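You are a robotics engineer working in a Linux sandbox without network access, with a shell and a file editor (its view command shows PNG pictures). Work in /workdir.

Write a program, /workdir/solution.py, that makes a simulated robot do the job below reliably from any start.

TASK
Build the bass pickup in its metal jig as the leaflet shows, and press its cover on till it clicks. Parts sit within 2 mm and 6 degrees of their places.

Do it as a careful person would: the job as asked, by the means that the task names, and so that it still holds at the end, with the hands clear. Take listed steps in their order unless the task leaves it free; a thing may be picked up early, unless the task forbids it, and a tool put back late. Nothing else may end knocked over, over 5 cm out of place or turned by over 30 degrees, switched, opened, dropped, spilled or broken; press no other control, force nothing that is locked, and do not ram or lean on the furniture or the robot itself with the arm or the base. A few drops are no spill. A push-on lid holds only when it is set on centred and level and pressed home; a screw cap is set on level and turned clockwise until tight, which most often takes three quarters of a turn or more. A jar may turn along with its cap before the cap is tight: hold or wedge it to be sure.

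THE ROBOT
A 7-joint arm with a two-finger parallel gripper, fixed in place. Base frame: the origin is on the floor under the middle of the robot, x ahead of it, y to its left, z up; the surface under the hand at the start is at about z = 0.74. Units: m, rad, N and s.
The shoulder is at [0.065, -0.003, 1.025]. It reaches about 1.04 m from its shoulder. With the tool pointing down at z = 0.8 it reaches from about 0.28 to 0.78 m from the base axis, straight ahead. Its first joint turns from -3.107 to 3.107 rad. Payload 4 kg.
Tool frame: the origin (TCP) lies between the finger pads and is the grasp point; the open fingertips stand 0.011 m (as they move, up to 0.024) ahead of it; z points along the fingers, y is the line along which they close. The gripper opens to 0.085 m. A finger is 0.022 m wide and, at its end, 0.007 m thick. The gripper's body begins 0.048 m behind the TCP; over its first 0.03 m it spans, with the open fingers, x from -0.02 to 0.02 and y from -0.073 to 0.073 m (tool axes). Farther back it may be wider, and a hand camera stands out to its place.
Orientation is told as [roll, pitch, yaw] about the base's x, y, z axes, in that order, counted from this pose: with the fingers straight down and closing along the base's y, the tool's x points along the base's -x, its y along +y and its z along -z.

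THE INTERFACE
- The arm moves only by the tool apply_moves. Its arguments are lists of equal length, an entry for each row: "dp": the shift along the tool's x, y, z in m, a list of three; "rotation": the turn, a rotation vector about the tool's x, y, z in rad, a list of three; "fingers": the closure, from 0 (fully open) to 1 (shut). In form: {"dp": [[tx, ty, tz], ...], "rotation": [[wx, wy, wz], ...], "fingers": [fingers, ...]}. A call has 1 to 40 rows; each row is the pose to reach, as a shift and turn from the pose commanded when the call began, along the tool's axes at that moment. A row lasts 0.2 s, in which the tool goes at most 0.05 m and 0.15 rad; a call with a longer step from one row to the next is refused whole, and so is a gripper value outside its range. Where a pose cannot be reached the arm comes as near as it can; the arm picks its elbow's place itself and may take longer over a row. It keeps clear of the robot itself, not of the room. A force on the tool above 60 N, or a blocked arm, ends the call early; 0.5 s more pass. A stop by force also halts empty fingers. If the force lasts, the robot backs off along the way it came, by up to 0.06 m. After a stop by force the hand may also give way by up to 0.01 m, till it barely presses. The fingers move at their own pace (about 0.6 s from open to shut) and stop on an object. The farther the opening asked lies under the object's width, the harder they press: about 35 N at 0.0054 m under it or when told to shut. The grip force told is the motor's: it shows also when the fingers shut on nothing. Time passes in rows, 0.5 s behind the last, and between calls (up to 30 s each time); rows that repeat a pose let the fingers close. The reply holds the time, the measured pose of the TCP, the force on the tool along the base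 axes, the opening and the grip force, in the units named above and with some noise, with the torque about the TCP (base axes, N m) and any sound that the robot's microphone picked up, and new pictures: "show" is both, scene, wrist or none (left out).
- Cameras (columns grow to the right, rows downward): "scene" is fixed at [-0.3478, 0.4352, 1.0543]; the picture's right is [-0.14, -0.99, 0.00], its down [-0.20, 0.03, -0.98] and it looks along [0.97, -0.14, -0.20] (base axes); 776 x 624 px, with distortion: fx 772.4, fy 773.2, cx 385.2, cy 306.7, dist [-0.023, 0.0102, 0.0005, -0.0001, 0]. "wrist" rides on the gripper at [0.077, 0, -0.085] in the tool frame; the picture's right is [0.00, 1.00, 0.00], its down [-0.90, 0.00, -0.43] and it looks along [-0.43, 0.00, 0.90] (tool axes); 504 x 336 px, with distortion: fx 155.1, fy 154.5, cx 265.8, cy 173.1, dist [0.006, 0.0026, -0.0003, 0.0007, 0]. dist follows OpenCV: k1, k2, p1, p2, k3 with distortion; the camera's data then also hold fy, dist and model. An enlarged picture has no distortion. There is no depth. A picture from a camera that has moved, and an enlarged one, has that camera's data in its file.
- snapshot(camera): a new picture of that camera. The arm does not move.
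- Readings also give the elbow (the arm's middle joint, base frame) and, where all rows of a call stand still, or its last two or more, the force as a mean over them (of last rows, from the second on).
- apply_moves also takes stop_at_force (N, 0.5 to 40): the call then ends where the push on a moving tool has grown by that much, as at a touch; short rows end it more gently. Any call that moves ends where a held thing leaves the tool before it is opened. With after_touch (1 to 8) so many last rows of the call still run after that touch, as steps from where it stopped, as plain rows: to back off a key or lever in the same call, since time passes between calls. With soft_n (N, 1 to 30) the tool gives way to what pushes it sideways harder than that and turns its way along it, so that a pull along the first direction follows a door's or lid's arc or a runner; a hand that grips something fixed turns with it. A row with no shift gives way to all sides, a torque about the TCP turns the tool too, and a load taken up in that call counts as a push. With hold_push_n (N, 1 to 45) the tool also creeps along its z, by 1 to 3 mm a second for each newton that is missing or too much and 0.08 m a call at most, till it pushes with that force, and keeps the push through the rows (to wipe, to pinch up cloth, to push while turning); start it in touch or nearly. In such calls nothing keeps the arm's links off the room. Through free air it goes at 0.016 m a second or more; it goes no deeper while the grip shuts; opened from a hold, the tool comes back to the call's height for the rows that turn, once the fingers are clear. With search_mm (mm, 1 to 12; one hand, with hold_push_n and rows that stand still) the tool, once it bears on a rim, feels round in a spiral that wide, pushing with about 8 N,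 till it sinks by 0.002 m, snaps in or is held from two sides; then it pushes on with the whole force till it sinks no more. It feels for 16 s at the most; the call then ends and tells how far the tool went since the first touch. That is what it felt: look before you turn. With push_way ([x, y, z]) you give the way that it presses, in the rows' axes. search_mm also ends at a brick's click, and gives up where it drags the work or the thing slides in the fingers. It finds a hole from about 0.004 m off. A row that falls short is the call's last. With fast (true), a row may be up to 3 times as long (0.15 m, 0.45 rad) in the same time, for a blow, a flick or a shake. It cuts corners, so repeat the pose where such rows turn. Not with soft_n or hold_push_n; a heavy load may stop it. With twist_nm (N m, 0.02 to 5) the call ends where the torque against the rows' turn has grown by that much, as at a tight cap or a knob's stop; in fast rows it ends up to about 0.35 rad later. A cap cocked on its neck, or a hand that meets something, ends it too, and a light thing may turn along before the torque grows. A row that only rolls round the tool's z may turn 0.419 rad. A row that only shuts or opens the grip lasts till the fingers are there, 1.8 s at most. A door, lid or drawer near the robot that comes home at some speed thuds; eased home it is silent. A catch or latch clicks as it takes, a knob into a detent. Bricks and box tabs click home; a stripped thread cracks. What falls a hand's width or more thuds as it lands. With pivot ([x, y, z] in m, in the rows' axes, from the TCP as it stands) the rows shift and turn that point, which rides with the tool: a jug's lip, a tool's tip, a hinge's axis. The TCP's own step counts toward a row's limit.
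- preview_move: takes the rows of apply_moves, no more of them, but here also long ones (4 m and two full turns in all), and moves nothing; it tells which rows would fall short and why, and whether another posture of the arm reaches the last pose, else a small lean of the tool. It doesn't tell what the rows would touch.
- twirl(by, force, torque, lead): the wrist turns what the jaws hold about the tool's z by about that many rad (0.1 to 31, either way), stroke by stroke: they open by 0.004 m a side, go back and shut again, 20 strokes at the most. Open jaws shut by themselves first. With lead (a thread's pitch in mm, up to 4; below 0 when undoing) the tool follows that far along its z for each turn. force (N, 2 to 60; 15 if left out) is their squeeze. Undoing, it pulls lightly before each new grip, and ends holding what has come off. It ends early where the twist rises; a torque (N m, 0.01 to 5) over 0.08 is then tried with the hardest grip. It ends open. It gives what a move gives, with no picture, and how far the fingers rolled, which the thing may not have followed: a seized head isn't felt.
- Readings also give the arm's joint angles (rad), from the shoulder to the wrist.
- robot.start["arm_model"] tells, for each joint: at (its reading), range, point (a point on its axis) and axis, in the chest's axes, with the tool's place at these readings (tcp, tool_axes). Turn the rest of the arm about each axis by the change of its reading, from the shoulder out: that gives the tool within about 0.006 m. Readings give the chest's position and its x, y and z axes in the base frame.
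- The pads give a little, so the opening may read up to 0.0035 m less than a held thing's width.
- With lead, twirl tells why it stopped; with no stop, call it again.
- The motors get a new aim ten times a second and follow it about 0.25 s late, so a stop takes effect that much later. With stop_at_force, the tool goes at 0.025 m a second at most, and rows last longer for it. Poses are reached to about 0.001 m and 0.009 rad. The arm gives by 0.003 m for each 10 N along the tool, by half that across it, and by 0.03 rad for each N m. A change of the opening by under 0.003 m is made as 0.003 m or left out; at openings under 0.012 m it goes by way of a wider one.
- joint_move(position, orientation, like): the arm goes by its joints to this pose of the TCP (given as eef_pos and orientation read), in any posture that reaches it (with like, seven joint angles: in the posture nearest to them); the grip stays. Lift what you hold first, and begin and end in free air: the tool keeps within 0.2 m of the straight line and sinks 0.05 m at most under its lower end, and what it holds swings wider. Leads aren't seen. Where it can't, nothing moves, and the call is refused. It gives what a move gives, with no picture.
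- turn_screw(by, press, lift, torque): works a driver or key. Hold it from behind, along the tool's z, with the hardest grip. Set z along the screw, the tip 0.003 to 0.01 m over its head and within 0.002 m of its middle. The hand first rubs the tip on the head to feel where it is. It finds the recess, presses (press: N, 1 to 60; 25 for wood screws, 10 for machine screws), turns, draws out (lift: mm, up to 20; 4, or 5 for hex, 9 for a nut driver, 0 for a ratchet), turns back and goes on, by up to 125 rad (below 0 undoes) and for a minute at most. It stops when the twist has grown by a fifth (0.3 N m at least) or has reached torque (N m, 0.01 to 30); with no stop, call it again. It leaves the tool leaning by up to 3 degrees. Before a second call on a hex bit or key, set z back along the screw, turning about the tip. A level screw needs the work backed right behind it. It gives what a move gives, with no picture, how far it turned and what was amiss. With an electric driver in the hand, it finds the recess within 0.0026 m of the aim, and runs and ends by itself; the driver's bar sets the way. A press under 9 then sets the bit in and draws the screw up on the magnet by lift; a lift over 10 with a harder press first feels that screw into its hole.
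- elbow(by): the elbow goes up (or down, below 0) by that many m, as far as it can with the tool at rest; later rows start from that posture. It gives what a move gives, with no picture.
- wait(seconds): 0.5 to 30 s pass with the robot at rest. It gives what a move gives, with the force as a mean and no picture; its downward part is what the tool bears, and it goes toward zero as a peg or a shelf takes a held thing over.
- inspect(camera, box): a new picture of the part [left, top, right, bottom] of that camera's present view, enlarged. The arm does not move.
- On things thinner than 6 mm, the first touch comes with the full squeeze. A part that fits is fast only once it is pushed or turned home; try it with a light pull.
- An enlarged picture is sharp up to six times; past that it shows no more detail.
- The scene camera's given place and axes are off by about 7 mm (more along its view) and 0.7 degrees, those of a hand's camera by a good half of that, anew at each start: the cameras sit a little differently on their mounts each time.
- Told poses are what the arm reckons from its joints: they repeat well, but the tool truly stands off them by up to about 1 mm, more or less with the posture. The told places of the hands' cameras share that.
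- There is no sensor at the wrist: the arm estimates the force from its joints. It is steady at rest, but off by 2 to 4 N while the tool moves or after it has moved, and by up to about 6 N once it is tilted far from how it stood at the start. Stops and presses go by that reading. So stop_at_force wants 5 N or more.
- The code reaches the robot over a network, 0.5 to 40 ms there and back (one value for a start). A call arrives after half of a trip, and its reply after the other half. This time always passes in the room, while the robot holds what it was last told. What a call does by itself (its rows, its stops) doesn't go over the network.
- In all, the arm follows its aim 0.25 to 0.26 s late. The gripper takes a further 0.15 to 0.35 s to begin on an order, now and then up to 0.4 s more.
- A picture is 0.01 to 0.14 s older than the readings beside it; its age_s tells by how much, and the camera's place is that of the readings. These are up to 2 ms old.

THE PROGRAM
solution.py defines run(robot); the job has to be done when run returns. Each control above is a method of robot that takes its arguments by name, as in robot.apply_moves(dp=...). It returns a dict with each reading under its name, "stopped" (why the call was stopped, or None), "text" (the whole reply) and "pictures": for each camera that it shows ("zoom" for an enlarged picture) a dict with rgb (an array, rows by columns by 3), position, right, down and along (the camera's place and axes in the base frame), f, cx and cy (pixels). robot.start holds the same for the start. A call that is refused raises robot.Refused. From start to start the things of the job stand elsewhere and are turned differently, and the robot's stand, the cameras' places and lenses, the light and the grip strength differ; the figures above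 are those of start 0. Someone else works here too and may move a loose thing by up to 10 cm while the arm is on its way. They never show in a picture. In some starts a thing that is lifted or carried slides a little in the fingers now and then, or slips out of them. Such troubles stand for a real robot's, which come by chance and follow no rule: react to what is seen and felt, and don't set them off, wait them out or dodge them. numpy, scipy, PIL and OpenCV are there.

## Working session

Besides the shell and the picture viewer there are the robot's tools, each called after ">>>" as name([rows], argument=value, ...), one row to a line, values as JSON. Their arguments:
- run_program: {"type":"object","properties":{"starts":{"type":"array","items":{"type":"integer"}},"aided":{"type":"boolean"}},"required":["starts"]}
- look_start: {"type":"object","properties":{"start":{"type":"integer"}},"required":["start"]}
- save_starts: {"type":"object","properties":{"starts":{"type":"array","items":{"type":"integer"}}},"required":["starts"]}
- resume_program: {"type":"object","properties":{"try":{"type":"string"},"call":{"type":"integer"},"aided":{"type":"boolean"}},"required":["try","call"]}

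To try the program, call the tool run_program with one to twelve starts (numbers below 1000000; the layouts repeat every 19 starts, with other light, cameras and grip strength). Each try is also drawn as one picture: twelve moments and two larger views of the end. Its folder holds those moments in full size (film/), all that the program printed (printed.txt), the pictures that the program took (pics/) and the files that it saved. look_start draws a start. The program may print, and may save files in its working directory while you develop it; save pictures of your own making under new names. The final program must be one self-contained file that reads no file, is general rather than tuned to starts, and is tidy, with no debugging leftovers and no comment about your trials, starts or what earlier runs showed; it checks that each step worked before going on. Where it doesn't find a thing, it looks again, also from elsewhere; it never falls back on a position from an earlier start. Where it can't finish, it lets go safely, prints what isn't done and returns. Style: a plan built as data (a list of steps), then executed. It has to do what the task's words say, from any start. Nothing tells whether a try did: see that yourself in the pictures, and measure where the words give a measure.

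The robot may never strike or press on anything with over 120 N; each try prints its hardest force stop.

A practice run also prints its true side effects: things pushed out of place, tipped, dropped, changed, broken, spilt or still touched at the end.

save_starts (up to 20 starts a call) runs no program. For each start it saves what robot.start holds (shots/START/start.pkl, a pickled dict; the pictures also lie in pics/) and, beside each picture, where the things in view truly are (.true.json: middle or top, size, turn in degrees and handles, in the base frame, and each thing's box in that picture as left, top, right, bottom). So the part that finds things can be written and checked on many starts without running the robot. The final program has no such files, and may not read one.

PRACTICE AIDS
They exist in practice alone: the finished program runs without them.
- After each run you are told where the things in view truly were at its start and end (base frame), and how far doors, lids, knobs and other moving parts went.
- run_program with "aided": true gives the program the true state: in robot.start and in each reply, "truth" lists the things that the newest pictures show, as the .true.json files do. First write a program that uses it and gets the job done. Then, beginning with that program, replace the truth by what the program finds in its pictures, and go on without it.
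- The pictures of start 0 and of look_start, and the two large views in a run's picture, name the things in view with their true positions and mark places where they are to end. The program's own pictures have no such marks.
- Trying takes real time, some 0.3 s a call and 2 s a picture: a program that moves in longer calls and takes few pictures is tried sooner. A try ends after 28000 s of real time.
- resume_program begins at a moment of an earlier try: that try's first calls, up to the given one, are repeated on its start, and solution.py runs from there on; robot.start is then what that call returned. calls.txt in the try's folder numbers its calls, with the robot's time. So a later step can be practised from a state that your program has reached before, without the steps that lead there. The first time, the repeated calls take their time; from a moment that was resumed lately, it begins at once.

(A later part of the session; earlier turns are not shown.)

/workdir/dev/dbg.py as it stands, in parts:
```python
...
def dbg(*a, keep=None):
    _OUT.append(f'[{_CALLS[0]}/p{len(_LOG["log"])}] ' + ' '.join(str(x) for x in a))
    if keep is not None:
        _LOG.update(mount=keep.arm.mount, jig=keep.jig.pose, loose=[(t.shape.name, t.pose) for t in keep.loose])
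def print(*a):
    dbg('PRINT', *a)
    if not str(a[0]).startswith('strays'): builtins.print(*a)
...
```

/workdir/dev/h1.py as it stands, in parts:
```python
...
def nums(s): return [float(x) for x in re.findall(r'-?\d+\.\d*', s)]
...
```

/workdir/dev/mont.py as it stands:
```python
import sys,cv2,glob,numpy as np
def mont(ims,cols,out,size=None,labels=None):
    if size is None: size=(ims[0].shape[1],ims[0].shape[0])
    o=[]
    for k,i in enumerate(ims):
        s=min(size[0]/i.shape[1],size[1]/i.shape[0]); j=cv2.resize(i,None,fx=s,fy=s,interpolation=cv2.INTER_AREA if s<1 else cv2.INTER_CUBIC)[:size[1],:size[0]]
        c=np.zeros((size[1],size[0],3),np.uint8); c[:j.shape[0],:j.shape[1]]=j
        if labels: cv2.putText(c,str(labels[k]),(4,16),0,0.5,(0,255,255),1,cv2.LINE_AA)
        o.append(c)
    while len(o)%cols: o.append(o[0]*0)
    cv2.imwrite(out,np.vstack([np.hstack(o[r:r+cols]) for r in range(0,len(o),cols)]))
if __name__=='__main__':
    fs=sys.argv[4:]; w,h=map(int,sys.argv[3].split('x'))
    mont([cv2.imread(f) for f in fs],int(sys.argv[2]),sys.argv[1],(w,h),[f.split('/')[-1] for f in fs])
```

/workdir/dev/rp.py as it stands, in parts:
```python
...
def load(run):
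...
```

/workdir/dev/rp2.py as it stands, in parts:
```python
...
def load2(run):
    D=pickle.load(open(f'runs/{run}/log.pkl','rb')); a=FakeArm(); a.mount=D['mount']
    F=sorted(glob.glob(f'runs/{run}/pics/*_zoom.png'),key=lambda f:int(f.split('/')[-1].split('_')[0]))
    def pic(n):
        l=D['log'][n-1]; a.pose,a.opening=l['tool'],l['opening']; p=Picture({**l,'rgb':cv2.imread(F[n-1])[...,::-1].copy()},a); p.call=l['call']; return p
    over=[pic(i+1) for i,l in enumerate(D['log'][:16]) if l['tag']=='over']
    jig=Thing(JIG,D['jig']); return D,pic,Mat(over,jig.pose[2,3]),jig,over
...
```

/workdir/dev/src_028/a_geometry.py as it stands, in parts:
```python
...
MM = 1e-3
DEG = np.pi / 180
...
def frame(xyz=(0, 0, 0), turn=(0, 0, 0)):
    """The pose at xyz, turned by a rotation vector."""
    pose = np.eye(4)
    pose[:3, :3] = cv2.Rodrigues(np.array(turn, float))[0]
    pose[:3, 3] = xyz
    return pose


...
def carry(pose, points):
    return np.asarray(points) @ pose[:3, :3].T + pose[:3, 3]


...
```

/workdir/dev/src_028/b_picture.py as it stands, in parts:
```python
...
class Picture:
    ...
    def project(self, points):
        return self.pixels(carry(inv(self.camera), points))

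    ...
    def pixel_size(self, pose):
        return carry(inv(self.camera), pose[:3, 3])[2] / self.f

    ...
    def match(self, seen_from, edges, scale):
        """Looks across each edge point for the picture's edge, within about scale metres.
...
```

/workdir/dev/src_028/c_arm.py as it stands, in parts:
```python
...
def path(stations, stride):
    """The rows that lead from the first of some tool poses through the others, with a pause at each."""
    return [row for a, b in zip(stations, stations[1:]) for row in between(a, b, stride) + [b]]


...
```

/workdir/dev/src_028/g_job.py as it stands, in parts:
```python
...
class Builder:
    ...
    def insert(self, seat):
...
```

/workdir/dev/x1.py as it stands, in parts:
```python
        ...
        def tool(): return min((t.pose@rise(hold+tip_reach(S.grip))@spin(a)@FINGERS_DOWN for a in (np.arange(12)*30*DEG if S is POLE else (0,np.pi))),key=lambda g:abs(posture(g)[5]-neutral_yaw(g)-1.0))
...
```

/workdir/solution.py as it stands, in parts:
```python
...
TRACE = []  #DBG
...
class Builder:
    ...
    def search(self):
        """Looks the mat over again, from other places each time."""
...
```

View /workdir/v/a.png

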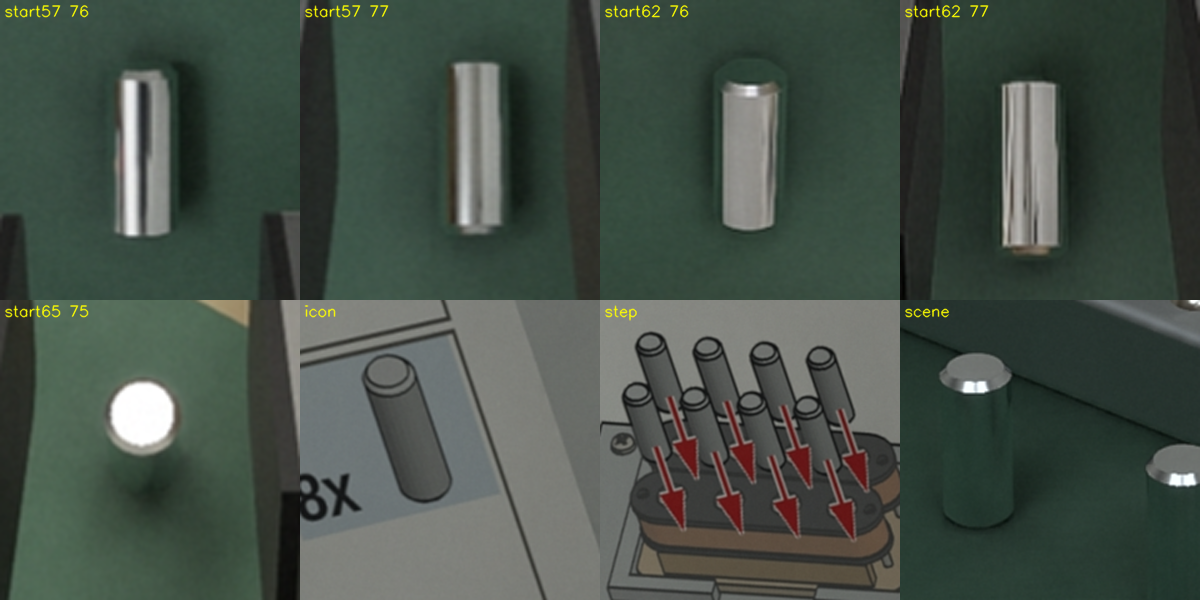

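```bash
cd /workdir && cat dev/src/f_grasp.py | sed -n 1,100p; sed -n '/^def confirm/,$p' dev/src/e_scene.py; python3 - <<'E'
import pickle,glob,collections
for f in sorted(glob.glob('runs/02[1-7]_*/log.pkl')):
    D=pickle.load(open(f,'rb'))
    if not D['truth']: continue
    tl=set()
    for c,tr in D['truth']:
        for t in (tr['things'] if isinstance(tr,dict) else tr):
            if 'pole piece' in t['name'] and t['tilt']>60: tl.add(int(round(t['tilt'],-1)))
    if tl: print(f[5:16],sorted(tl),end='; ')
E
```

```text
# ---------------------------------------------------------------- choosing a grasp

CARRY_HEIGHT = 0.052
REGRASPING = 4              # the cost of a grasp in which a part cannot be set in
NOT_RIGHTING = 25           # the cost of a grasp in which a fallen part can be moved, but not set upright


@dataclass
class Grasp:
    thing: Thing
    tool: np.ndarray        # the tool's pose as the fingers shut
    shape: Shape            # the shape in which the thing is to be put down
    grip: np.ndarray        # that shape's pose in the tool's frame
    width: float
    opening: float
    cost: float
    square: bool            # whether the pads lie flat on the faces by which it goes into the jig


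@dataclass
class Push:
    thing: Thing
    tool: np.ndarray        # the tool's pose as the push begins
    shift: np.ndarray
    opening: float = 0.0


@functools.cache
def ways_to_grasp(shape):
    """Every way for the hand to come at a shape, each with its cost, the plainest first."""
    yaws, rolls = (range(0, 360, 15), [0]) if shape is POLE else ((0, 180), range(-20, 21, 4))
    pitches = range(-40 if shape is shape.kind else -24, 57, 8)
    slides = (-0.75, 0, 0.75) if shape is POLE else (-1, -0.5, 0, 0.5, 1)
    ways = []
    for hold, yaw, slide, pitch, roll, spare in itertools.product(shape.holds, yaws, slides, pitches, rolls, (12, 6)):
        cost = (4 * (hold is not shape.holds[0]) + 2.5 * abs(slide) + abs(pitch) / 5 + abs(roll) / 2
                + 2 * (abs(pitch) > 8 or roll != 0) + (12 - spare) / 3)
        fingers = (frame((slide * hold.slide, 0, 0), (roll * DEG, 0, 0)) @ frame(turn=(0, pitch * DEG, 0))
                   @ rise(tip_reach(hold.width)) @ FINGERS_DOWN)
        ways.append((cost, hold, spin(yaw * DEG), fingers, spare * MM))
    return sorted(ways, key=lambda way: way[0])


def fingertip_height(part, hold, tool, spare, around, table):
    """The cost of the best height for the fingers, and that height, counted from the tool pose; or None.

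    They must clear the table, other things and the part's other faces, and still get a bite of the pinched ones."""
    boxes = np.vstack([hand_boxes(hold.width + spare), finger_boxes(hold.width + 4 * MM)[:4]])
    lowest = table + 0.3 * MM - carry(tool, np.vstack([corners(tip) for tip in (*boxes[:2], *boxes[-4:-2])]))[:, 2].min()
    heights = np.unique(np.maximum(lowest, np.arange(-4, 14) * MM))
    faces = carry(inv(tool) @ part.pose @ hold.pose, hold.faces) - heights[:, None, None, None] * (part.pose[:3, 2] @ tool[:3, :3])
    bites = np.minimum(11 * MM - abs(faces[..., 0]), tip_reach(hold.width) - faces[..., 2]).max(2).min(1)
    found, doubt = [], 2 * MM if part.middle[2] > table + 5 * MM else 0    # a perched part's height is less sure
    for height, bite in zip(heights[bites > 1.5 * MM][::-1], bites[bites > 1.5 * MM][::-1]):
        gap = hand_gap(boxes, part.above(height) @ tool, around)
        if gap < MM or hand_gap(boxes, part.above(height) @ tool, skins([part])) < 0.6 * MM:
            break
        bite -= doubt
        cost = abs(height - max(0, lowest)) / 1.5 + max(0, 4.5 * MM - bite) + 8 * max(0, 2.5 * MM - bite) + max(0, 4 * MM - gap)
        found.append((cost / MM, height))
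    return min(found, default=None)


def can_stand(grip, width):
    """Whether a part that is held like this can be set flat on the mat without the hand's touching it."""
    points = hand_points(width)
    behind_tips = np.maximum(0, tip_reach(width) - points[:, 2])
    return (carry(inv(grip), points)[:, 2] > 0.8 * MM + 0.1 * behind_tips).all()


def best_grasp(thing, others, room, wanted_yaw, failed, serves, ceiling=np.inf):
    """The plainest way to take a thing that keeps the hand clear of the others and of the room, or None.

    Tool poses like those that have failed are shunned, and so are grasps that do not serve to set the part in.
    A fallen part is best taken so that it can be set upright."""
    around = skins(others)
    around = around[norm(around - thing.pose[:3, 3], axis=1) < 0.2]
    best = None
    for cost, hold, turn, fingers, spare in ways_to_grasp(thing.shape):
        if cost >= ceiling:
            break
        part = Thing(thing.shape, thing.pose @ turn)
        tool = part.pose @ hold.pose @ fingers
        if not (reachable(tool, ROLL_LIMIT - 0.15) and reachable(rise(CARRY_HEIGHT + 0.004) @ tool, ROLL_LIMIT - 0.15)):
            continue
        cost += 0.4 * abs(posture(tool)[5] - wanted_yaw) + 4 * (not reachable(tool, ROLL_LIMIT - 0.4))
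        cost += 6 * sum(apart(tool, other) < 0.015 and norm(to_vector(inv(other) @ tool)[3:]) < 0.3 for other in failed)
        found = cost < ceiling and fingertip_height(part, hold, tool, spare, around, room.table)
        if not found:
            continue
        tool = part.above(found[1]) @ tool
        leeway = min(room.leeway(rise(h) @ tool, hand_points(hold.width + spare)) for h in (0, CARRY_HEIGHT / 2, CARRY_HEIGHT))
        cost += found[0] + max(0, 0.018 - leeway) / 0.004
        shape, grip = part.shape, inv(tool) @ part.pose
        square = shape is shape.kind and hold is shape.holds[0] and abs(grip[1, 2]) < 0.01
        if shape is not shape.kind:
            if abs(fingers[2, 1]) < 0.01 and can_stand(grip @ shape.righting, hold.width):
                shape, grip = shape.kind, grip @ shape.righting
def confirm(picture, mat, shape, guess, known=(), height_doubt=0.5):
    """The thing that stands on the mat near a guessed pose, if the picture bears it out: by its edges,
    by the mat all round it and none within it, and by its being dark if it should be."""
    if shape is POLE:
        pose, quality = pole_fit(picture, guess, slack(1, 1, 0, 0, 0, 0))
    else:
        guess = best_guess(picture, shape.edges, shifted(guess, 3 * MM, 1.5 * MM), 0.8 * MM)
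        pose, quality = fit([picture], shape.edges, guess, slack(2, 2, height_doubt, 0, 0, 3), COARSE[1:])
    thing, green, light = Thing(shape, pose), mat.green(picture), picture.tones[..., 0]
    inside, outside = beside_outline(picture, thing, -2 * MM), beside_outline(picture, thing, 4 * MM)
    outside = outside[~picture.sample(picture.silhouettes([*known, thing], MM) & ~green, outside)]
    ends = picture.agreement(pose, shape.outline[abs(shape.outline[:, 4]) > 0.7]).mean()
    good = (quality > LEAST_QUALITY[shape] and in_view(picture, thing) > 0.7
            and mean_at(picture, green, inside) < 0.25 and mean_at(picture, green, outside) > 0.35)
    if shape.kind in (BAR, BOBBIN):
        good = good and ends > 0.25 and mean_at(picture, light, inside) < 1.5 * mean_at(picture, light, outside)
    if shape is LYING_POLE:
        good = good and ends > 0.25 and mean_at(picture, light, inside) > 1.2 * mean_at(picture, light, outside)
    if shape.kind is BAR or shape is LYING_POLE:
        good = good and mean_at(picture, green, outside) > 0.78
    TRACE.append((shape.name, pose, quality, mean_at(picture, green, inside), mean_at(picture, green, outside), in_view(picture, thing), mean_at(picture, light, inside) / (1e-6 + mean_at(picture, light, outside)), ends, good, shape.size[2]))  #DBG
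    return thing if good else None


def gone(picture, mat, thing):
    """Whether the picture shows the bare mat where a thing was."""
    inside = beside_outline(picture, thing, -2.5 * MM)
    return len(inside) > len(thing.shape.outline) / 3 and mean_at(picture, mat.green(picture), inside) > 0.5


TRACE = []  #DBG


def unexplained(picture, mat, things):
    """The pixels over the mat that show neither the mat, the hand nor one of the things."""
    odd = ~mat.green(picture) & ~picture.silhouettes(things, 1.5 * MM)
    spots = picture.on_plane(np.argwhere(odd)[:, ::-1], mat.z + 0.015)
    odd[odd] = (mat.margin(spots) > -RIM) & picture.shows(spots)
    return odd


def poles_in_holes(picture, bobbin):
    """The poles that stand in a loose bobbin's holes."""
    poles = []
    for x in COLUMNS:
        guess = bobbin.pose @ frame((x * MM, 0, 0))
        if picture.pixel_size(guess) < 0.7 * MM:
            pose, quality = pole_fit(picture, guess, slack(0.4, 0.4, 0, 0, 0, 0), [bobbin])
            top, rim = beside_outline(picture, Thing(POLE, pose), -2 * MM), beside_outline(picture, bobbin, -2 * MM)
            brightness = mean_at(picture, picture.tones[..., 0], top) / (1e-6 + mean_at(picture, picture.tones[..., 0], rim))
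            TRACE.append(("pole in hole", pose, quality, 0, 1, 1, brightness, 1, quality > LEAST_QUALITY[POLE] and brightness > 1.1))  #DBG
            if quality > LEAST_QUALITY[POLE] and brightness > 1.1:
                poles.append(Thing(POLE, pose))
    return poles


def detect(picture, mat, known):
    """The loose things that a picture shows on the mat, apart from the known ones."""
    found = []
    odd = unexplained(picture, mat, known)
    pixel = picture.pixel_size(frame(picture.on_plane(picture.size[None] / 2, mat.z)[0]))
    pieces, _ = ndimage.label(ndimage.binary_opening(mat.green(picture), iterations=2))
    open_mat = (pieces > 0) & (np.bincount(pieces.ravel())[pieces] * pixel ** 2 > 0.015 ** 2)    # not just through a hole
    from_mat = ndimage.distance_transform_edt(~open_mat) * pixel
    odd |= (pieces > 0) & ~open_mat & ~picture.silhouettes(known, 1.5 * MM)
    for shape in LOOSE_SHAPES:
        where = odd & (from_mat > shape.size[1] / 4) & (from_mat < shape.size[1] + 0.01)
        for guess in outline_matches(picture, shape, mat.z, where, 12 if shape is POLE else 4):
            if picture.sample(odd, carry(guess, shape.outline[:, :3] * [0.8, 0.8, 1])).mean() > 0.5:
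                thing = confirm(picture, mat, shape, guess, known + found)
                if thing:
                    found += [thing] + (poles_in_holes(picture, thing) if shape is BOBBIN else [])
                    odd &= ~picture.silhouettes([thing], 1.5 * MM)
    return found


def along_sight(picture, shape, guess):
    """The poses that look much like a level one in this picture: nearer or farther, and leaning."""
    centre, eye = guess @ rise(shape.outline[0, 2]), picture.camera[:3, 3]
    sight = (eye - centre[:3, 3]) / (eye - centre[:3, 3])[2]
    slides = np.array([frame(sight * height) for height in np.arange(-22, 23, 1.5) * MM])
    rolls, pitches = (np.arange(-32, 33, 8) * DEG if size > 0.02 else [0] for size in shape.size[1::-1])
    tilts = np.array([frame(turn=(roll, pitch, 0)) for roll in rolls for pitch in pitches])
    return (slides[:, None] @ centre @ tilts @ inv(centre) @ guess).reshape(-1, 4, 4)


def joint_support(views, shape, poses):
    """For each pose, how well two of the pictures bear out a shape's sides and both of its ends."""
    edges = shape.pattern[::len(shape.pattern) // 90 + 1]
    across = abs(edges[:, 4]) > 0.7
    groups = (edges[~across], edges[across & (edges[:, 0] > 0)], edges[across & (edges[:, 0] < 0)])
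    sides, *ends = np.array([[picture.support(field, poses, group) for picture, field in views] for group in groups])
    return np.sort(0.6 * sides + 0.4 * np.minimum(*ends), axis=0)[-2]


def perched(thing, mat, others):
    """Whether a thing rests on one of the others. The cover is hollow, and a pole may stick in a hole."""
    points = skins([thing])
    over_mat = points[:, 2].min() - mat.z
    gaps = np.array([other.gap(points) for other in others])
    solid = [thing.shape is not COVER and not (thing.shape is POLE and other.shape is not JIG) for other in others]
    stands_out = thing.shape is not POLE or min(other.gap([thing.top[:3, 3]]) for other in others) > 6 * MM
    return ((over_mat > 3 * MM or slant(thing.pose) > 6 * DEG) and stands_out
            and gaps.min() < 2.5 * MM and gaps[solid].min(initial=over_mat) > -2.5 * MM)


def right_tone(pictures, mat, thing):
    """Whether a thing's spine is as light or as dark, against the mat, as it should be."""
    spine = carry(thing.pose, thing.shape.outline[:, :3] * [0.8, 0, 1])
    tone = np.median([mean_at(p, p.tones[..., 0], spine[p.shows(spine)]) / np.median(p.tones[mat.green(p), 0]) for p in pictures])
    dbg('  tone', round(tone, 2))  #DBG
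    return tone > 1.2 if thing.shape is COVER else tone < 1.3 or thing.shape.kind in (BASEPLATE, POLE)


def find_perched(pictures, mat, kind, known):
    """The part of a kind, if any, that several pictures agree on as resting on one of the known things."""
    views, rated = [(picture, picture.new_edges(known if kind in (POLE, BAR) else [])) for picture in pictures], []
    for shape in (shape for shape in LOOSE_SHAPES if shape.kind is kind):
        for picture, height in itertools.product(pictures, (0.012, 0.036)):
            for guess in outline_matches(picture, shape, mat.z + height, ~mat.green(picture), 40 if kind is POLE else 6):
                poses = along_sight(picture, shape, guess)
                scores = joint_support(views, shape, poses)
                rated += [(scores[i], Thing(shape, poses[i])) for i in np.argsort(-scores)[:8]]
    on_mat = []
    for score, thing in sorted(rated, key=lambda pair: -pair[0]):
        if score < LEAST_SUPPORT[thing.shape]:
            break
        if not twin(thing, known) and all(norm(thing.top[:3, 3] - other.top[:3, 3]) > 0.02 for other in on_mat):
            leeway = slack(1.5, 1.5, 1.5, *(5 * (thing.shape.size[1::-1] > 0.02)), 4)
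            thing.pose, quality = fit(pictures, thing.shape.edges, thing.pose, leeway, FINE if kind is POLE else COARSE, known)
            dbg('  cand', thing.shape.size[2], round(score, 2), round(quality, 2), sv(thing.pose), perched(thing, mat, known))  #DBG
            if quality > LEAST_QUALITY_PERCHED[kind] and perched(thing, mat, known) and right_tone(pictures, mat, thing):
                return thing
            if abs(thing.pose[2, 3] - mat.z) < 3 * MM:
                on_mat.append(thing)
    return None


def twin(thing, others):
    """The one of the others that is the same thing, seen another time."""
    return next((other for other in others if other.shape.kind is thing.shape.kind
                 and min(other.gap([thing.middle]), thing.gap([other.middle])) < 3 * MM), None)


def piece_of(thing, others):
    """Whether a thing lies within a wider one, and so is only a piece of that. A pole may stand in a hole."""
    return thing.shape is not POLE and any(other.shape.size[1] > thing.shape.size[1] + 5 * MM and
                                           box_distance(other.shape.bounds[None], carry(inv(other.pose), [thing.middle])) < 0
                                           for other in others)


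def find_jig(pictures, mat):
    """The jig, at whatever height the table turns out to be; its x axis runs to the robot's right."""
    for offset, picture in itertools.product((0, 0.012, -0.012), pictures):
        where = unexplained(picture, mat, []) & (ndimage.distance_transform_edt(~mat.green(picture)) > 20)
        for guess in outline_matches(picture, JIG, mat.z + offset, where, 2):
            jig = confirm(picture, mat, JIG, guess, height_doubt=8)
            if jig and in_view(picture, jig) > 0.9:
                yaw = heading(mat.pose) + wrap(2 * (heading(jig.pose) - heading(mat.pose))) / 2
                return Thing(JIG, frame((*jig.pose[:2, 3], mat.z), (0, 0, yaw)))
    raise Trouble("the jig is not in view")
021_start3/ [90, 180]; 021_start9/ [90]; 023_start14 [80, 90, 180]; 023_start4/ [90]; 023_start6/ [90, 180]; 026_start22 [90]; 026_start37 [90, 180]; 
```

```bash
cd /workdir && sed -n 100,124p dev/src/f_grasp.py; python3 - <<'E'
import pickle,glob,collections
for f in sorted(glob.glob('runs/0[12]?_*/log.pkl')):
    try: D=pickle.load(open(f,'rb'))
    except Exception: continue
    if not D.get('truth'): continue
    tl=collections.defaultdict(list)
    for c,tr in D['truth']:
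        for t in (tr['things'] if isinstance(tr,dict) else tr):
            if t.get('tilt',0)>70 and any(k in t['name'] for k in('pole piece','bar','bobbin','cover','basep')): tl[t['name'].split()[-1],int(round(t['tilt']/90)*90)].append(c)
    if tl: print(f[5:16],{k:(v[0],v[-1]) for k,v in tl.items()})
E
```

```text
                shape, grip = shape.kind, grip @ shape.righting
            else:
                cost += NOT_RIGHTING
        if leeway > MM and cost < ceiling:
            grasp = Grasp(thing, tool, shape, grip, hold.width, hold.width + spare, cost, square)
            grasp.cost += REGRASPING * (square and not serves(grasp))
            if grasp.cost < ceiling:
                best, ceiling = grasp, grasp.cost
    return best


def pushes(thing, others, room):
    """The ways, the plainest first, in which the shut fingers can slide a thing over the mat."""
    around, own = skins(others), skins([thing])
    for length, lean, bearing, yaw in itertools.product((0.04, 0.07), (0, 20, 30, 40), (90, -90, 0, 180), (180, 90, -90, 0)):
        way = thing.pose @ spin(bearing * DEG)
        tool = fingertips_on(way @ rise(1.5 * MM + 0.012 * np.sin(lean * DEG)) @ frame(turn=(0, lean * DEG, 0)) @ spin(yaw * DEG))
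        behind = (frame(-back * way[:3, 0]) @ tool for back in np.arange(0.01, 0.1, MM))
        tool = next(tool for tool in behind if hand_gap(hand_boxes(0), tool, own) > 3 * MM)
        shifts = [frame(share * length * way[:3, 0]) for share in np.linspace(0, 1, 6)]
        tools = [shift @ tool for shift in shifts] + [rise(CARRY_HEIGHT) @ tool, rise(CARRY_HEIGHT) @ shifts[-1] @ tool]
        if (all(reachable(tool, ROLL_LIMIT - 0.15) and room.leeway(tool, hand_points(0)) > MM
                and hand_gap(hand_boxes(0), tool, around) > 4 * MM for tool in tools)
                and all(Thing(thing.shape, shift @ thing.pose).gap(around) > 5 * MM for shift in shifts[1:])):
            yield Push(thing, tool, shifts[-1])Traceback (most recent call last):
  File "<stdin>", line 7, in <module>
ValueError: too many values to unpack (expected 2)
```

```bash
cd /workdir && python3 - <<'E'
import pickle,glob,collections
for f in sorted(glob.glob('runs/0[12]?_*/log.pkl')):
    try:
        D=pickle.load(open(f,'rb'))
        tl=collections.defaultdict(list)
        for c,tr in D.get('truth',[]):
            for t in (tr['things'] if isinstance(tr,dict) else tr):
                if t.get('tilt',0)>70 and any(k in t['name'] for k in('pole piece','bar','bobbin','cover','basep')): tl[t['name'].split()[-1],int(round(t['tilt']/90)*90)].append(c)
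    except Exception as e: continue
    if tl: print(f[5:16],{k:(v[0],v[-1]) for k,v in tl.items()})
E
```

```text
015_start1/ {('piece', 90): (167, 636)}
015_start18 {('piece', 90): (47, 455), ('bar', 90): (97, 455)}
020_start4/ {('piece', 90): (160, 264), ('piece', 180): (256, 256)}
020_start7/ {('piece', 90): (177, 302)}
021_start3/ {('piece', 90): (229, 491), ('piece', 180): (356, 573)}
021_start9/ {('piece', 90): (225, 477)}
023_start14 {('piece', 90): (55, 517), ('piece', 180): (470, 649)}
023_start4/ {('piece', 90): (245, 426), ('cover', 90): (462, 614)}
023_start6/ {('piece', 90): (260, 471), ('piece', 180): (472, 603)}
026_start22 {('piece', 90): (187, 416)}
026_start37 {('piece', 90): (235, 327), ('piece', 180): (328, 432)}
```

```bash
cd /workdir && cat > dev/u1.py <<'E'
# crops of upright and upturned poles: at the close look and in the hand
from h1 import *
sys.path.insert(0,'/workdir/dev')
from mont import *
def pole_cases(run):
    D,pic,mat,jig,over=load2(run); out=[]; look=None
    for l in open(f'runs/{run}/dbg.txt'):
        m=re.match(r'\[(\d+)/p(\d+)\] (.*)',l)
        if not m: continue
        call,n,l=int(m[1]),int(m[2]),m[3]
        if l.startswith('look pole') and 'None' not in l:
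            v=nums(l); T=frame(np.array(v[:3])*MM,np.array(v[3:6])*DEG)@frame((v[6]*MM,v[7]*MM,0)); tilt=None
            tr=next((tr for c,tr in D['truth'] if c>call),None)
            if tr:
                for t in (tr['things'] if isinstance(tr,dict) else tr):
                    if 'pole piece' in t['name'] and norm(np.array(t['centre'][:2])-T[:2,3])<.006: tilt=t['tilt']
            look=dict(run=run,n=n,T=T,tilt=tilt,held=[]); out.append(look)
        elif l.startswith(('look','retrieve')): look=None
        if l.startswith('pick') and look: v=nums(l)[:6]; look['grip']=frame(np.array(v[:3])*MM,np.array(v[3:])*DEG)
        if l.startswith('held') and look and 'grip' in look: look['held'].append(n)
    return out,pic
def crop(p,c,r=.009,s=170):
    u=p.project(c[None])[0]; k=r/p.pixel_size(frame(c)); M=np.array([[2*k/s,0,u[0]-k],[0,2*k/s,u[1]-k]])
    return cv2.warpAffine(p.rgb[...,::-1],M,(s,s),flags=cv2.INTER_CUBIC|cv2.WARP_INVERSE_MAP)
if __name__=='__main__':
  ims=[];lab=[]
  for run in ('021_start3','023_start14','023_start6','026_start37','028_start57','028_start62'):
    C,pic=pole_cases(run); C=[c for c in C if c['held']]
    ups=[c for c in C if (c['tilt'] or 0)>170] or C[-1:]
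    for c in ups[:1]+[c for c in C if c not in ups][:1] if 0 else [ups[0],[c for c in C if all(c is not u for u in ups)][0]]:
        p=pic(c['n']); ims.append(crop(p,carry(c['T'],(0,0,.02)))); lab.append(f"{run[-2:]} {c['tilt']}")
        for n in (c['held']*2)[:2]:
            p=pic(n); ims.append(crop(p,carry(p.tool@c['grip'],(0,0,.019)))); lab.append('')
  mont(ims,6,'/workdir/v/a.png',(170,170),lab)
E
python3 dev/u1.py
```

```text
(no output)
```

View /workdir/v/a.png

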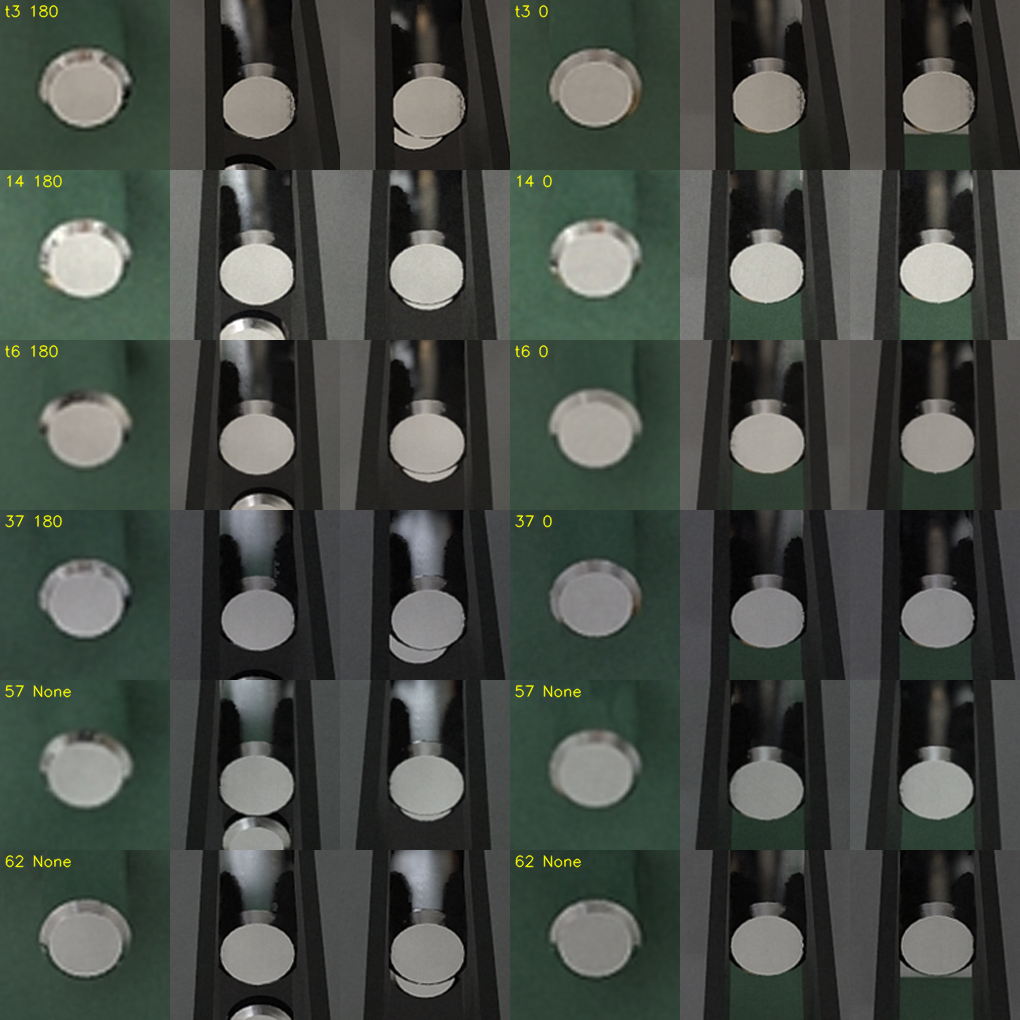

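```bash
cd /workdir && sed -n 1,60p dev/src/b_picture.py; cat dev/src/d_calib.py; dev/build.sh final; python3 - <<'E'
import ast,re,collections
src=open('/workdir/solution.py').read(); t=ast.parse(src)
words=collections.Counter(re.findall(r'[A-Za-z_]\w*',src))
defs=[n.name for n in ast.walk(t) if isinstance(n,(ast.FunctionDef,ast.ClassDef))]+[x.id for n in t.body if isinstance(n,ast.Assign) for x in ast.walk(n.targets[0]) if isinstance(x,ast.Name)]
print('once:',[d for d in defs if words[d]<2])
for f in ast.walk(t):
    if isinstance(f,ast.FunctionDef):
        st={n.id for n in ast.walk(f) if isinstance(n,ast.Name) and isinstance(n.ctx,ast.Store)}|{a.arg for a in f.args.args}
        ld={n.id for n in ast.walk(f) if isinstance(n,ast.Name) and isinstance(n.ctx,ast.Load)}
        if st-ld-{'_','self'}: print(f.name,st-ld-{'_','self'})
attrs=collections.Counter(n.attr for n in ast.walk(t) if isinstance(n,ast.Attribute) and isinstance(n.ctx,ast.Load))
print('attrs never read:',{n.attr for n in ast.walk(t) if isinstance(n,ast.Attribute) and isinstance(n.ctx,ast.Store) and not attrs[n.attr]})
L=src.split('\n'); print(len(L),'lines; longest',sorted(map(len,L))[-8:], sum(len(l)>120 for l in L))
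print([l for l in L if re.search('dbg|TRACE|_LOG|truth|open\(',l)])
E
dev/build.sh
```

```text
# ---------------------------------------------------------------- pictures

def told_pose(shot):
    """The camera's pose that comes with a picture."""
    axes = np.transpose([shot["right"], shot["down"], shot["along"]])
    return frame(shot["position"], Rotation.from_matrix(axes).as_rotvec())


def slopes(image):
    return [cv2.Scharr(image, -1, dx, 1 - dx, scale=1 / 32) for dx in (1, 0)]


def edge_field(tones, blur):
    """The direction of the edge at each pixel, as a complex number whose angle is doubled so that signs drop out."""
    gx, gy = slopes(tones)
    field = ((gy - 1j * gx) ** 2).sum(2)
    return ndimage.gaussian_filter(field / (abs(field) + 0.25 ** 2), blur)


def disc(radius):
    size = 2 * int(round(radius)) + 1
    return cv2.getStructuringElement(cv2.MORPH_ELLIPSE, (size, size))


class Picture:
    """A picture from the wrist camera, with the pose and opening that the hand had."""

    def __init__(self, shot, arm):
        self.arm, self.tool, self.opening = arm, arm.pose, arm.opening
        self.rgb, self.f = shot["rgb"], shot["f"]
        self.centre = np.array([shot["cx"], shot["cy"]]) - 0.5
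        self.size = np.array(self.rgb.shape[1::-1])
        r, g, b = cv2.split(cv2.GaussianBlur(np.sqrt(self.rgb.astype(np.float32) + 4), (0, 0), 0.8))
        self.tones = cv2.merge([(r + g + b) / 3, 1.5 * (g - r), g - b])
        self.slopes = slopes(self.tones)
        self.tint = cv2.GaussianBlur(np.where(g > 0.99 * b, 2 * np.log(g / r), 0), (0, 0), 0.7)

    @property
    def camera(self):
        return self.tool @ self.arm.mount

    def pixels(self, seen):
        """The pixels of points given in the camera's frame."""
        return self.centre + self.f * seen[..., :2] / np.maximum(seen[..., 2:], 1e-4)

    def project(self, points):
        return self.pixels(carry(inv(self.camera), points))

    def on_plane(self, pixels, z):
        """The points at height z that lie under some pixels."""
        camera = self.camera
        rays = np.c_[(pixels - self.centre) / self.f, np.ones(len(pixels))] @ camera[:3, :3].T
        return camera[:3, 3] + rays * (camera[2, 3] - z) / np.maximum(-rays[:, 2:], 0.2)

    def sample(self, mask, points):
        """A mask's values at the pixels of some points; False outside the picture."""
        pixels = np.rint(np.clip(self.project(points), -1, self.size)).astype(int) + 1
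        return np.pad(mask, 1)[pixels[..., 1], pixels[..., 0]]


# ---------------------------------------------------------------- calibration

MOUNT_LEEWAY = slack(4, 4, 9, 0.7, 0.7, 0.7)
READING_LEEWAY = slack(0.25, 0.25, 0.25, 0.05, 0.05, 0.05)


def calibrate(arm, jig, pictures):
    """Finds the camera's true place on the hand, and the jig's, from several views of the jig.

    The jig's height is known already."""
    views = []
    for picture in pictures:
        guess = best_guess(picture, JIG.edges, shifted(jig.pose, 16 * MM, 2 * MM, 20 * MM), MM)
        pose, quality = fit([picture], JIG.edges, guess, slack(2, 2, 3, 1, 1, 2), COARSE[1:])
        if quality > 0.35:
            views.append((picture, JIG.edges[picture.shows(carry(pose, JIG.edges[:, :3]))], inv(picture.camera) @ pose))
    if len(views) < 4:
        raise Trouble("the jig is not clear enough in the pictures")

    def unpack(x):
        mount, pose = arm.mount @ to_pose(x[:6]), jig.pose @ frame(x[6:9], (0, 0, x[9]))
        strays = x[10:].reshape(-1, 6)
        return mount, pose, [inv(view[0].tool @ to_pose(stray) @ mount) @ pose for view, stray in zip(views, strays)]

    leeway = np.r_[MOUNT_LEEWAY, slack(20, 20, 0.02, 0, 0, 5)[[0, 1, 2, 5]], np.tile(READING_LEEWAY, len(views))]
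    found, seen_from = np.zeros(len(leeway)), [view[2] for view in views]
    for scale, tolerance in ((0.3 * MM, 20 * MM), (0.4 * MM, 0.4 * MM), (0.25 * MM, 0.25 * MM), (0.2 * MM, 0.2 * MM)):
        matches = [picture.match(pose, edges, scale) for (picture, edges, _), pose in zip(views, seen_from)]

        def residuals(x):
            errors, weights = zip(*(picture.misfit(pose, edges, matched, tolerance) for (picture, edges, _), pose, matched
                                    in zip(views, unpack(found + x)[2], matches)))
            return (np.r_[np.concatenate(errors) / EDGE_NOISE, (found + x) / leeway],
                    np.r_[np.concatenate(weights), np.ones(len(leeway))])

        found = found + least_squares(residuals, len(leeway), 3)
        seen_from = unpack(found)[2]
    print('strays',np.round(found[10:].reshape(-1,6)*1e3,2).tolist(), 'mount',np.round(found[:6]*1e3,2))  #DBG
    arm.mount, jig.pose, _ = unpack(found)

once: ['run']
put_aside {'short'}
attrs never read: set()
1692 lines; longest [127, 128, 128, 129, 130, 130, 131, 131] 26
[]<stdin>:14: SyntaxWarning: invalid escape sequence '\('
```

```bash
cd /workdir && for f in runs/02[4678]_*/dbg.txt runs/025_*/dbg.txt; do n=$(grep -c "left the fingers" $f); [ $n -gt 0 ] && echo -n "${f:5:11}: $(grep -o "the [a-z ]* left the fingers" $f | awk '{print $2}' | tr '\n' ' '); "; done; echo; ls -d runs/02[4-8]_* | wc -l; grep -h -B3 "left the fingers" runs/02[4-8]_*/dbg.txt | grep -v PRINT | awk '{print $2}' | sort | uniq -c; grep -h -B4 "left the fingers" runs/028_start61/dbg.txt runs/028_start58/dbg.txt| cut -c1-200
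```

```text
024_start26: baseplate ; 026_start22: bobbin pole pole pole ; 026_start37: pole ; 027_start37: baseplate ; 028_start57: pole ; 028_start58: bobbin ; 028_start61: pole ; 028_start62: pole ; 028_start64: bobbin ; 028_start66: ferrite ; 025_start22: cover ; 
37
     13 
     13 !
      1 pick
     14 shut
     14 travel
[231/p62] travel [0.02 0.02 0.02 0.02 0.02]
[235/p62] shut 9.6 [ 1.1 -0.1  0.3] [ 0.03  0.27  0.16 -0.23  0.11  0.01]
[236/p62] travel [0.02 0.02 0.02 0.02 0.02]
[237/p62]    ! stopped in row 9: the held thing left the tool; the commanded pose is now the measured one None 
[237/p62] PRINT Trying to set in pole 2 of the front bobbin: the pole piece left the fingers.
--
[107/p39] travel [0.01 0.01 0.01 0.01 0.01]
[111/p39] shut 21.6 [-0.3  1.1  0.7] [ 0.26  0.09  0.28 -0.02 -0.02 -0.13]
[112/p39] travel [0.01 0.01 0.01 0.01 0.01]
[113/p39]    ! stopped in row 12: the held thing left the tool; the commanded pose is now the measured one None 
[113/p39] PRINT Trying to set in the front bobbin: the bobbin left the fingers.
```

```bash
cd /workdir && grep -n '.\{121,\}' dev/src/*.py | grep -v '#DBG' | sed 's/dev.src.//'
```

```text
a_geometry.py:224:              [rectangle(0, 0, 22, 44.85, 24.7, 24, 12, 8)] + [arc(x, s * ROW, 22, 5.28, 16) for x in COLUMNS for s in SIDES],
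a_geometry.py:237:POLE_IN_HAND = np.vstack([arc(0, 0, 22, 3.83, 40), arc(0, 0, 21.03, 4.8, 14, 100, 260), arc(0, 0, 0.3, 4.75, 14, 125, 235)])
b_picture.py:125:            for a, b in zip(*(self.project(carry(thing.pose, edges[:, :3] + s * 1.5 * MM * edges[:, 3:])) for s in SIDES)):
d_calib.py:32:            errors, weights = zip(*(picture.misfit(pose, edges, matched, tolerance) for (picture, edges, _), pose, matched
e_scene.py:48:    x, y = np.meshgrid(np.arange(0.01 - mat.half_width, mat.half_width - 0.01, 0.004), np.arange(0.2, 0.6, MM), indexing="ij")
e_scene.py:52:    lines = (abs((ends - end) @ [-np.sin(yaw), np.cos(yaw)]) < 4 * MM for end in ends[::4] for yaw in np.arange(-35, 36) * DEG)
e_scene.py:80:            free |= picture.sample(ndimage.binary_fill_holes(ndimage.binary_closing(covered, disc(4))), carry(mat.pose, behind))
e_scene.py:234:            brightness = mean_at(picture, picture.tones[..., 0], top) / (1e-6 + mean_at(picture, picture.tones[..., 0], rim))
e_scene.py:247:    open_mat = (pieces > 0) & (np.bincount(pieces.ravel())[pieces] * pixel ** 2 > 0.015 ** 2)    # not just through a hole
e_scene.py:294:    tone = np.median([mean_at(p, p.tones[..., 0], spine[p.shows(spine)]) / np.median(p.tones[mat.green(p), 0]) for p in pictures])
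e_scene.py:304:            for guess in outline_matches(picture, shape, mat.z + height, ~mat.green(picture), 40 if kind is POLE else 6):
e_scene.py:314:            thing.pose, quality = fit(pictures, thing.shape.edges, thing.pose, leeway, FINE if kind is POLE else COARSE, known)
e_scene.py:316:            if quality > LEAST_QUALITY_PERCHED[kind] and perched(thing, mat, known) and right_tone(pictures, mat, thing):
e_scene.py:332:                                           box_distance(other.shape.bounds[None], carry(inv(other.pose), [thing.middle])) < 0
f_grasp.py:51:    lowest = table + 0.3 * MM - carry(tool, np.vstack([corners(tip) for tip in (*boxes[:2], *boxes[-4:-2])]))[:, 2].min()
f_grasp.py:53:    faces = carry(inv(tool) @ part.pose @ hold.pose, hold.faces) - heights[:, None, None, None] * (part.pose[:3, 2] @ tool[:3, :3])
f_grasp.py:61:        cost = abs(height - max(0, lowest)) / 1.5 + max(0, 4.5 * MM - bite) + 8 * max(0, 2.5 * MM - bite) + max(0, 4 * MM - gap)
f_grasp.py:94:        leeway = min(room.leeway(rise(h) @ tool, hand_points(hold.width + spare)) for h in (0, CARRY_HEIGHT / 2, CARRY_HEIGHT))
f_grasp.py:114:    for length, lean, bearing, yaw in itertools.product((0.04, 0.07), (0, 20, 30, 40), (90, -90, 0, 180), (180, 90, -90, 0)):
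f_grasp.py:116:        tool = fingertips_on(way @ rise(1.5 * MM + 0.012 * np.sin(lean * DEG)) @ frame(turn=(0, lean * DEG, 0)) @ spin(yaw * DEG))
g_job.py:143:            self.go(within_reach(frame((x, y, height), (0, 0, np.arctan2(y, x) - np.pi)) @ frame((0.06, 0, 0)) @ FINGERS_DOWN))
g_job.py:203:            seen.append(old and old.shape is not thing.shape and confirm(picture, self.mat, old.shape, old.pose) or thing)
g_job.py:221:        if thing.shape is BOBBIN and any(other.shape is POLE and thing.gap([other.pose[:3, 3]]) < MM for other in others):
g_job.py:230:            if (self.mat.margin(moved.middle) > 0.05 and not any(np.allclose(push.tool, tool, atol=0.01) for tool in self.failed)
g_job.py:281:        self.loose = [thing for thing in self.loose if thing.shape is BLOCK or not any(gone(p, self.mat, thing) for p in pictures)]
g_job.py:454:        looks_right = quality > 0.3 and norm(off[:2]) < 1.8 * MM and abs(off[2]) < 2.2 * MM and norm(off[3:]) < 2.2 * DEG
```

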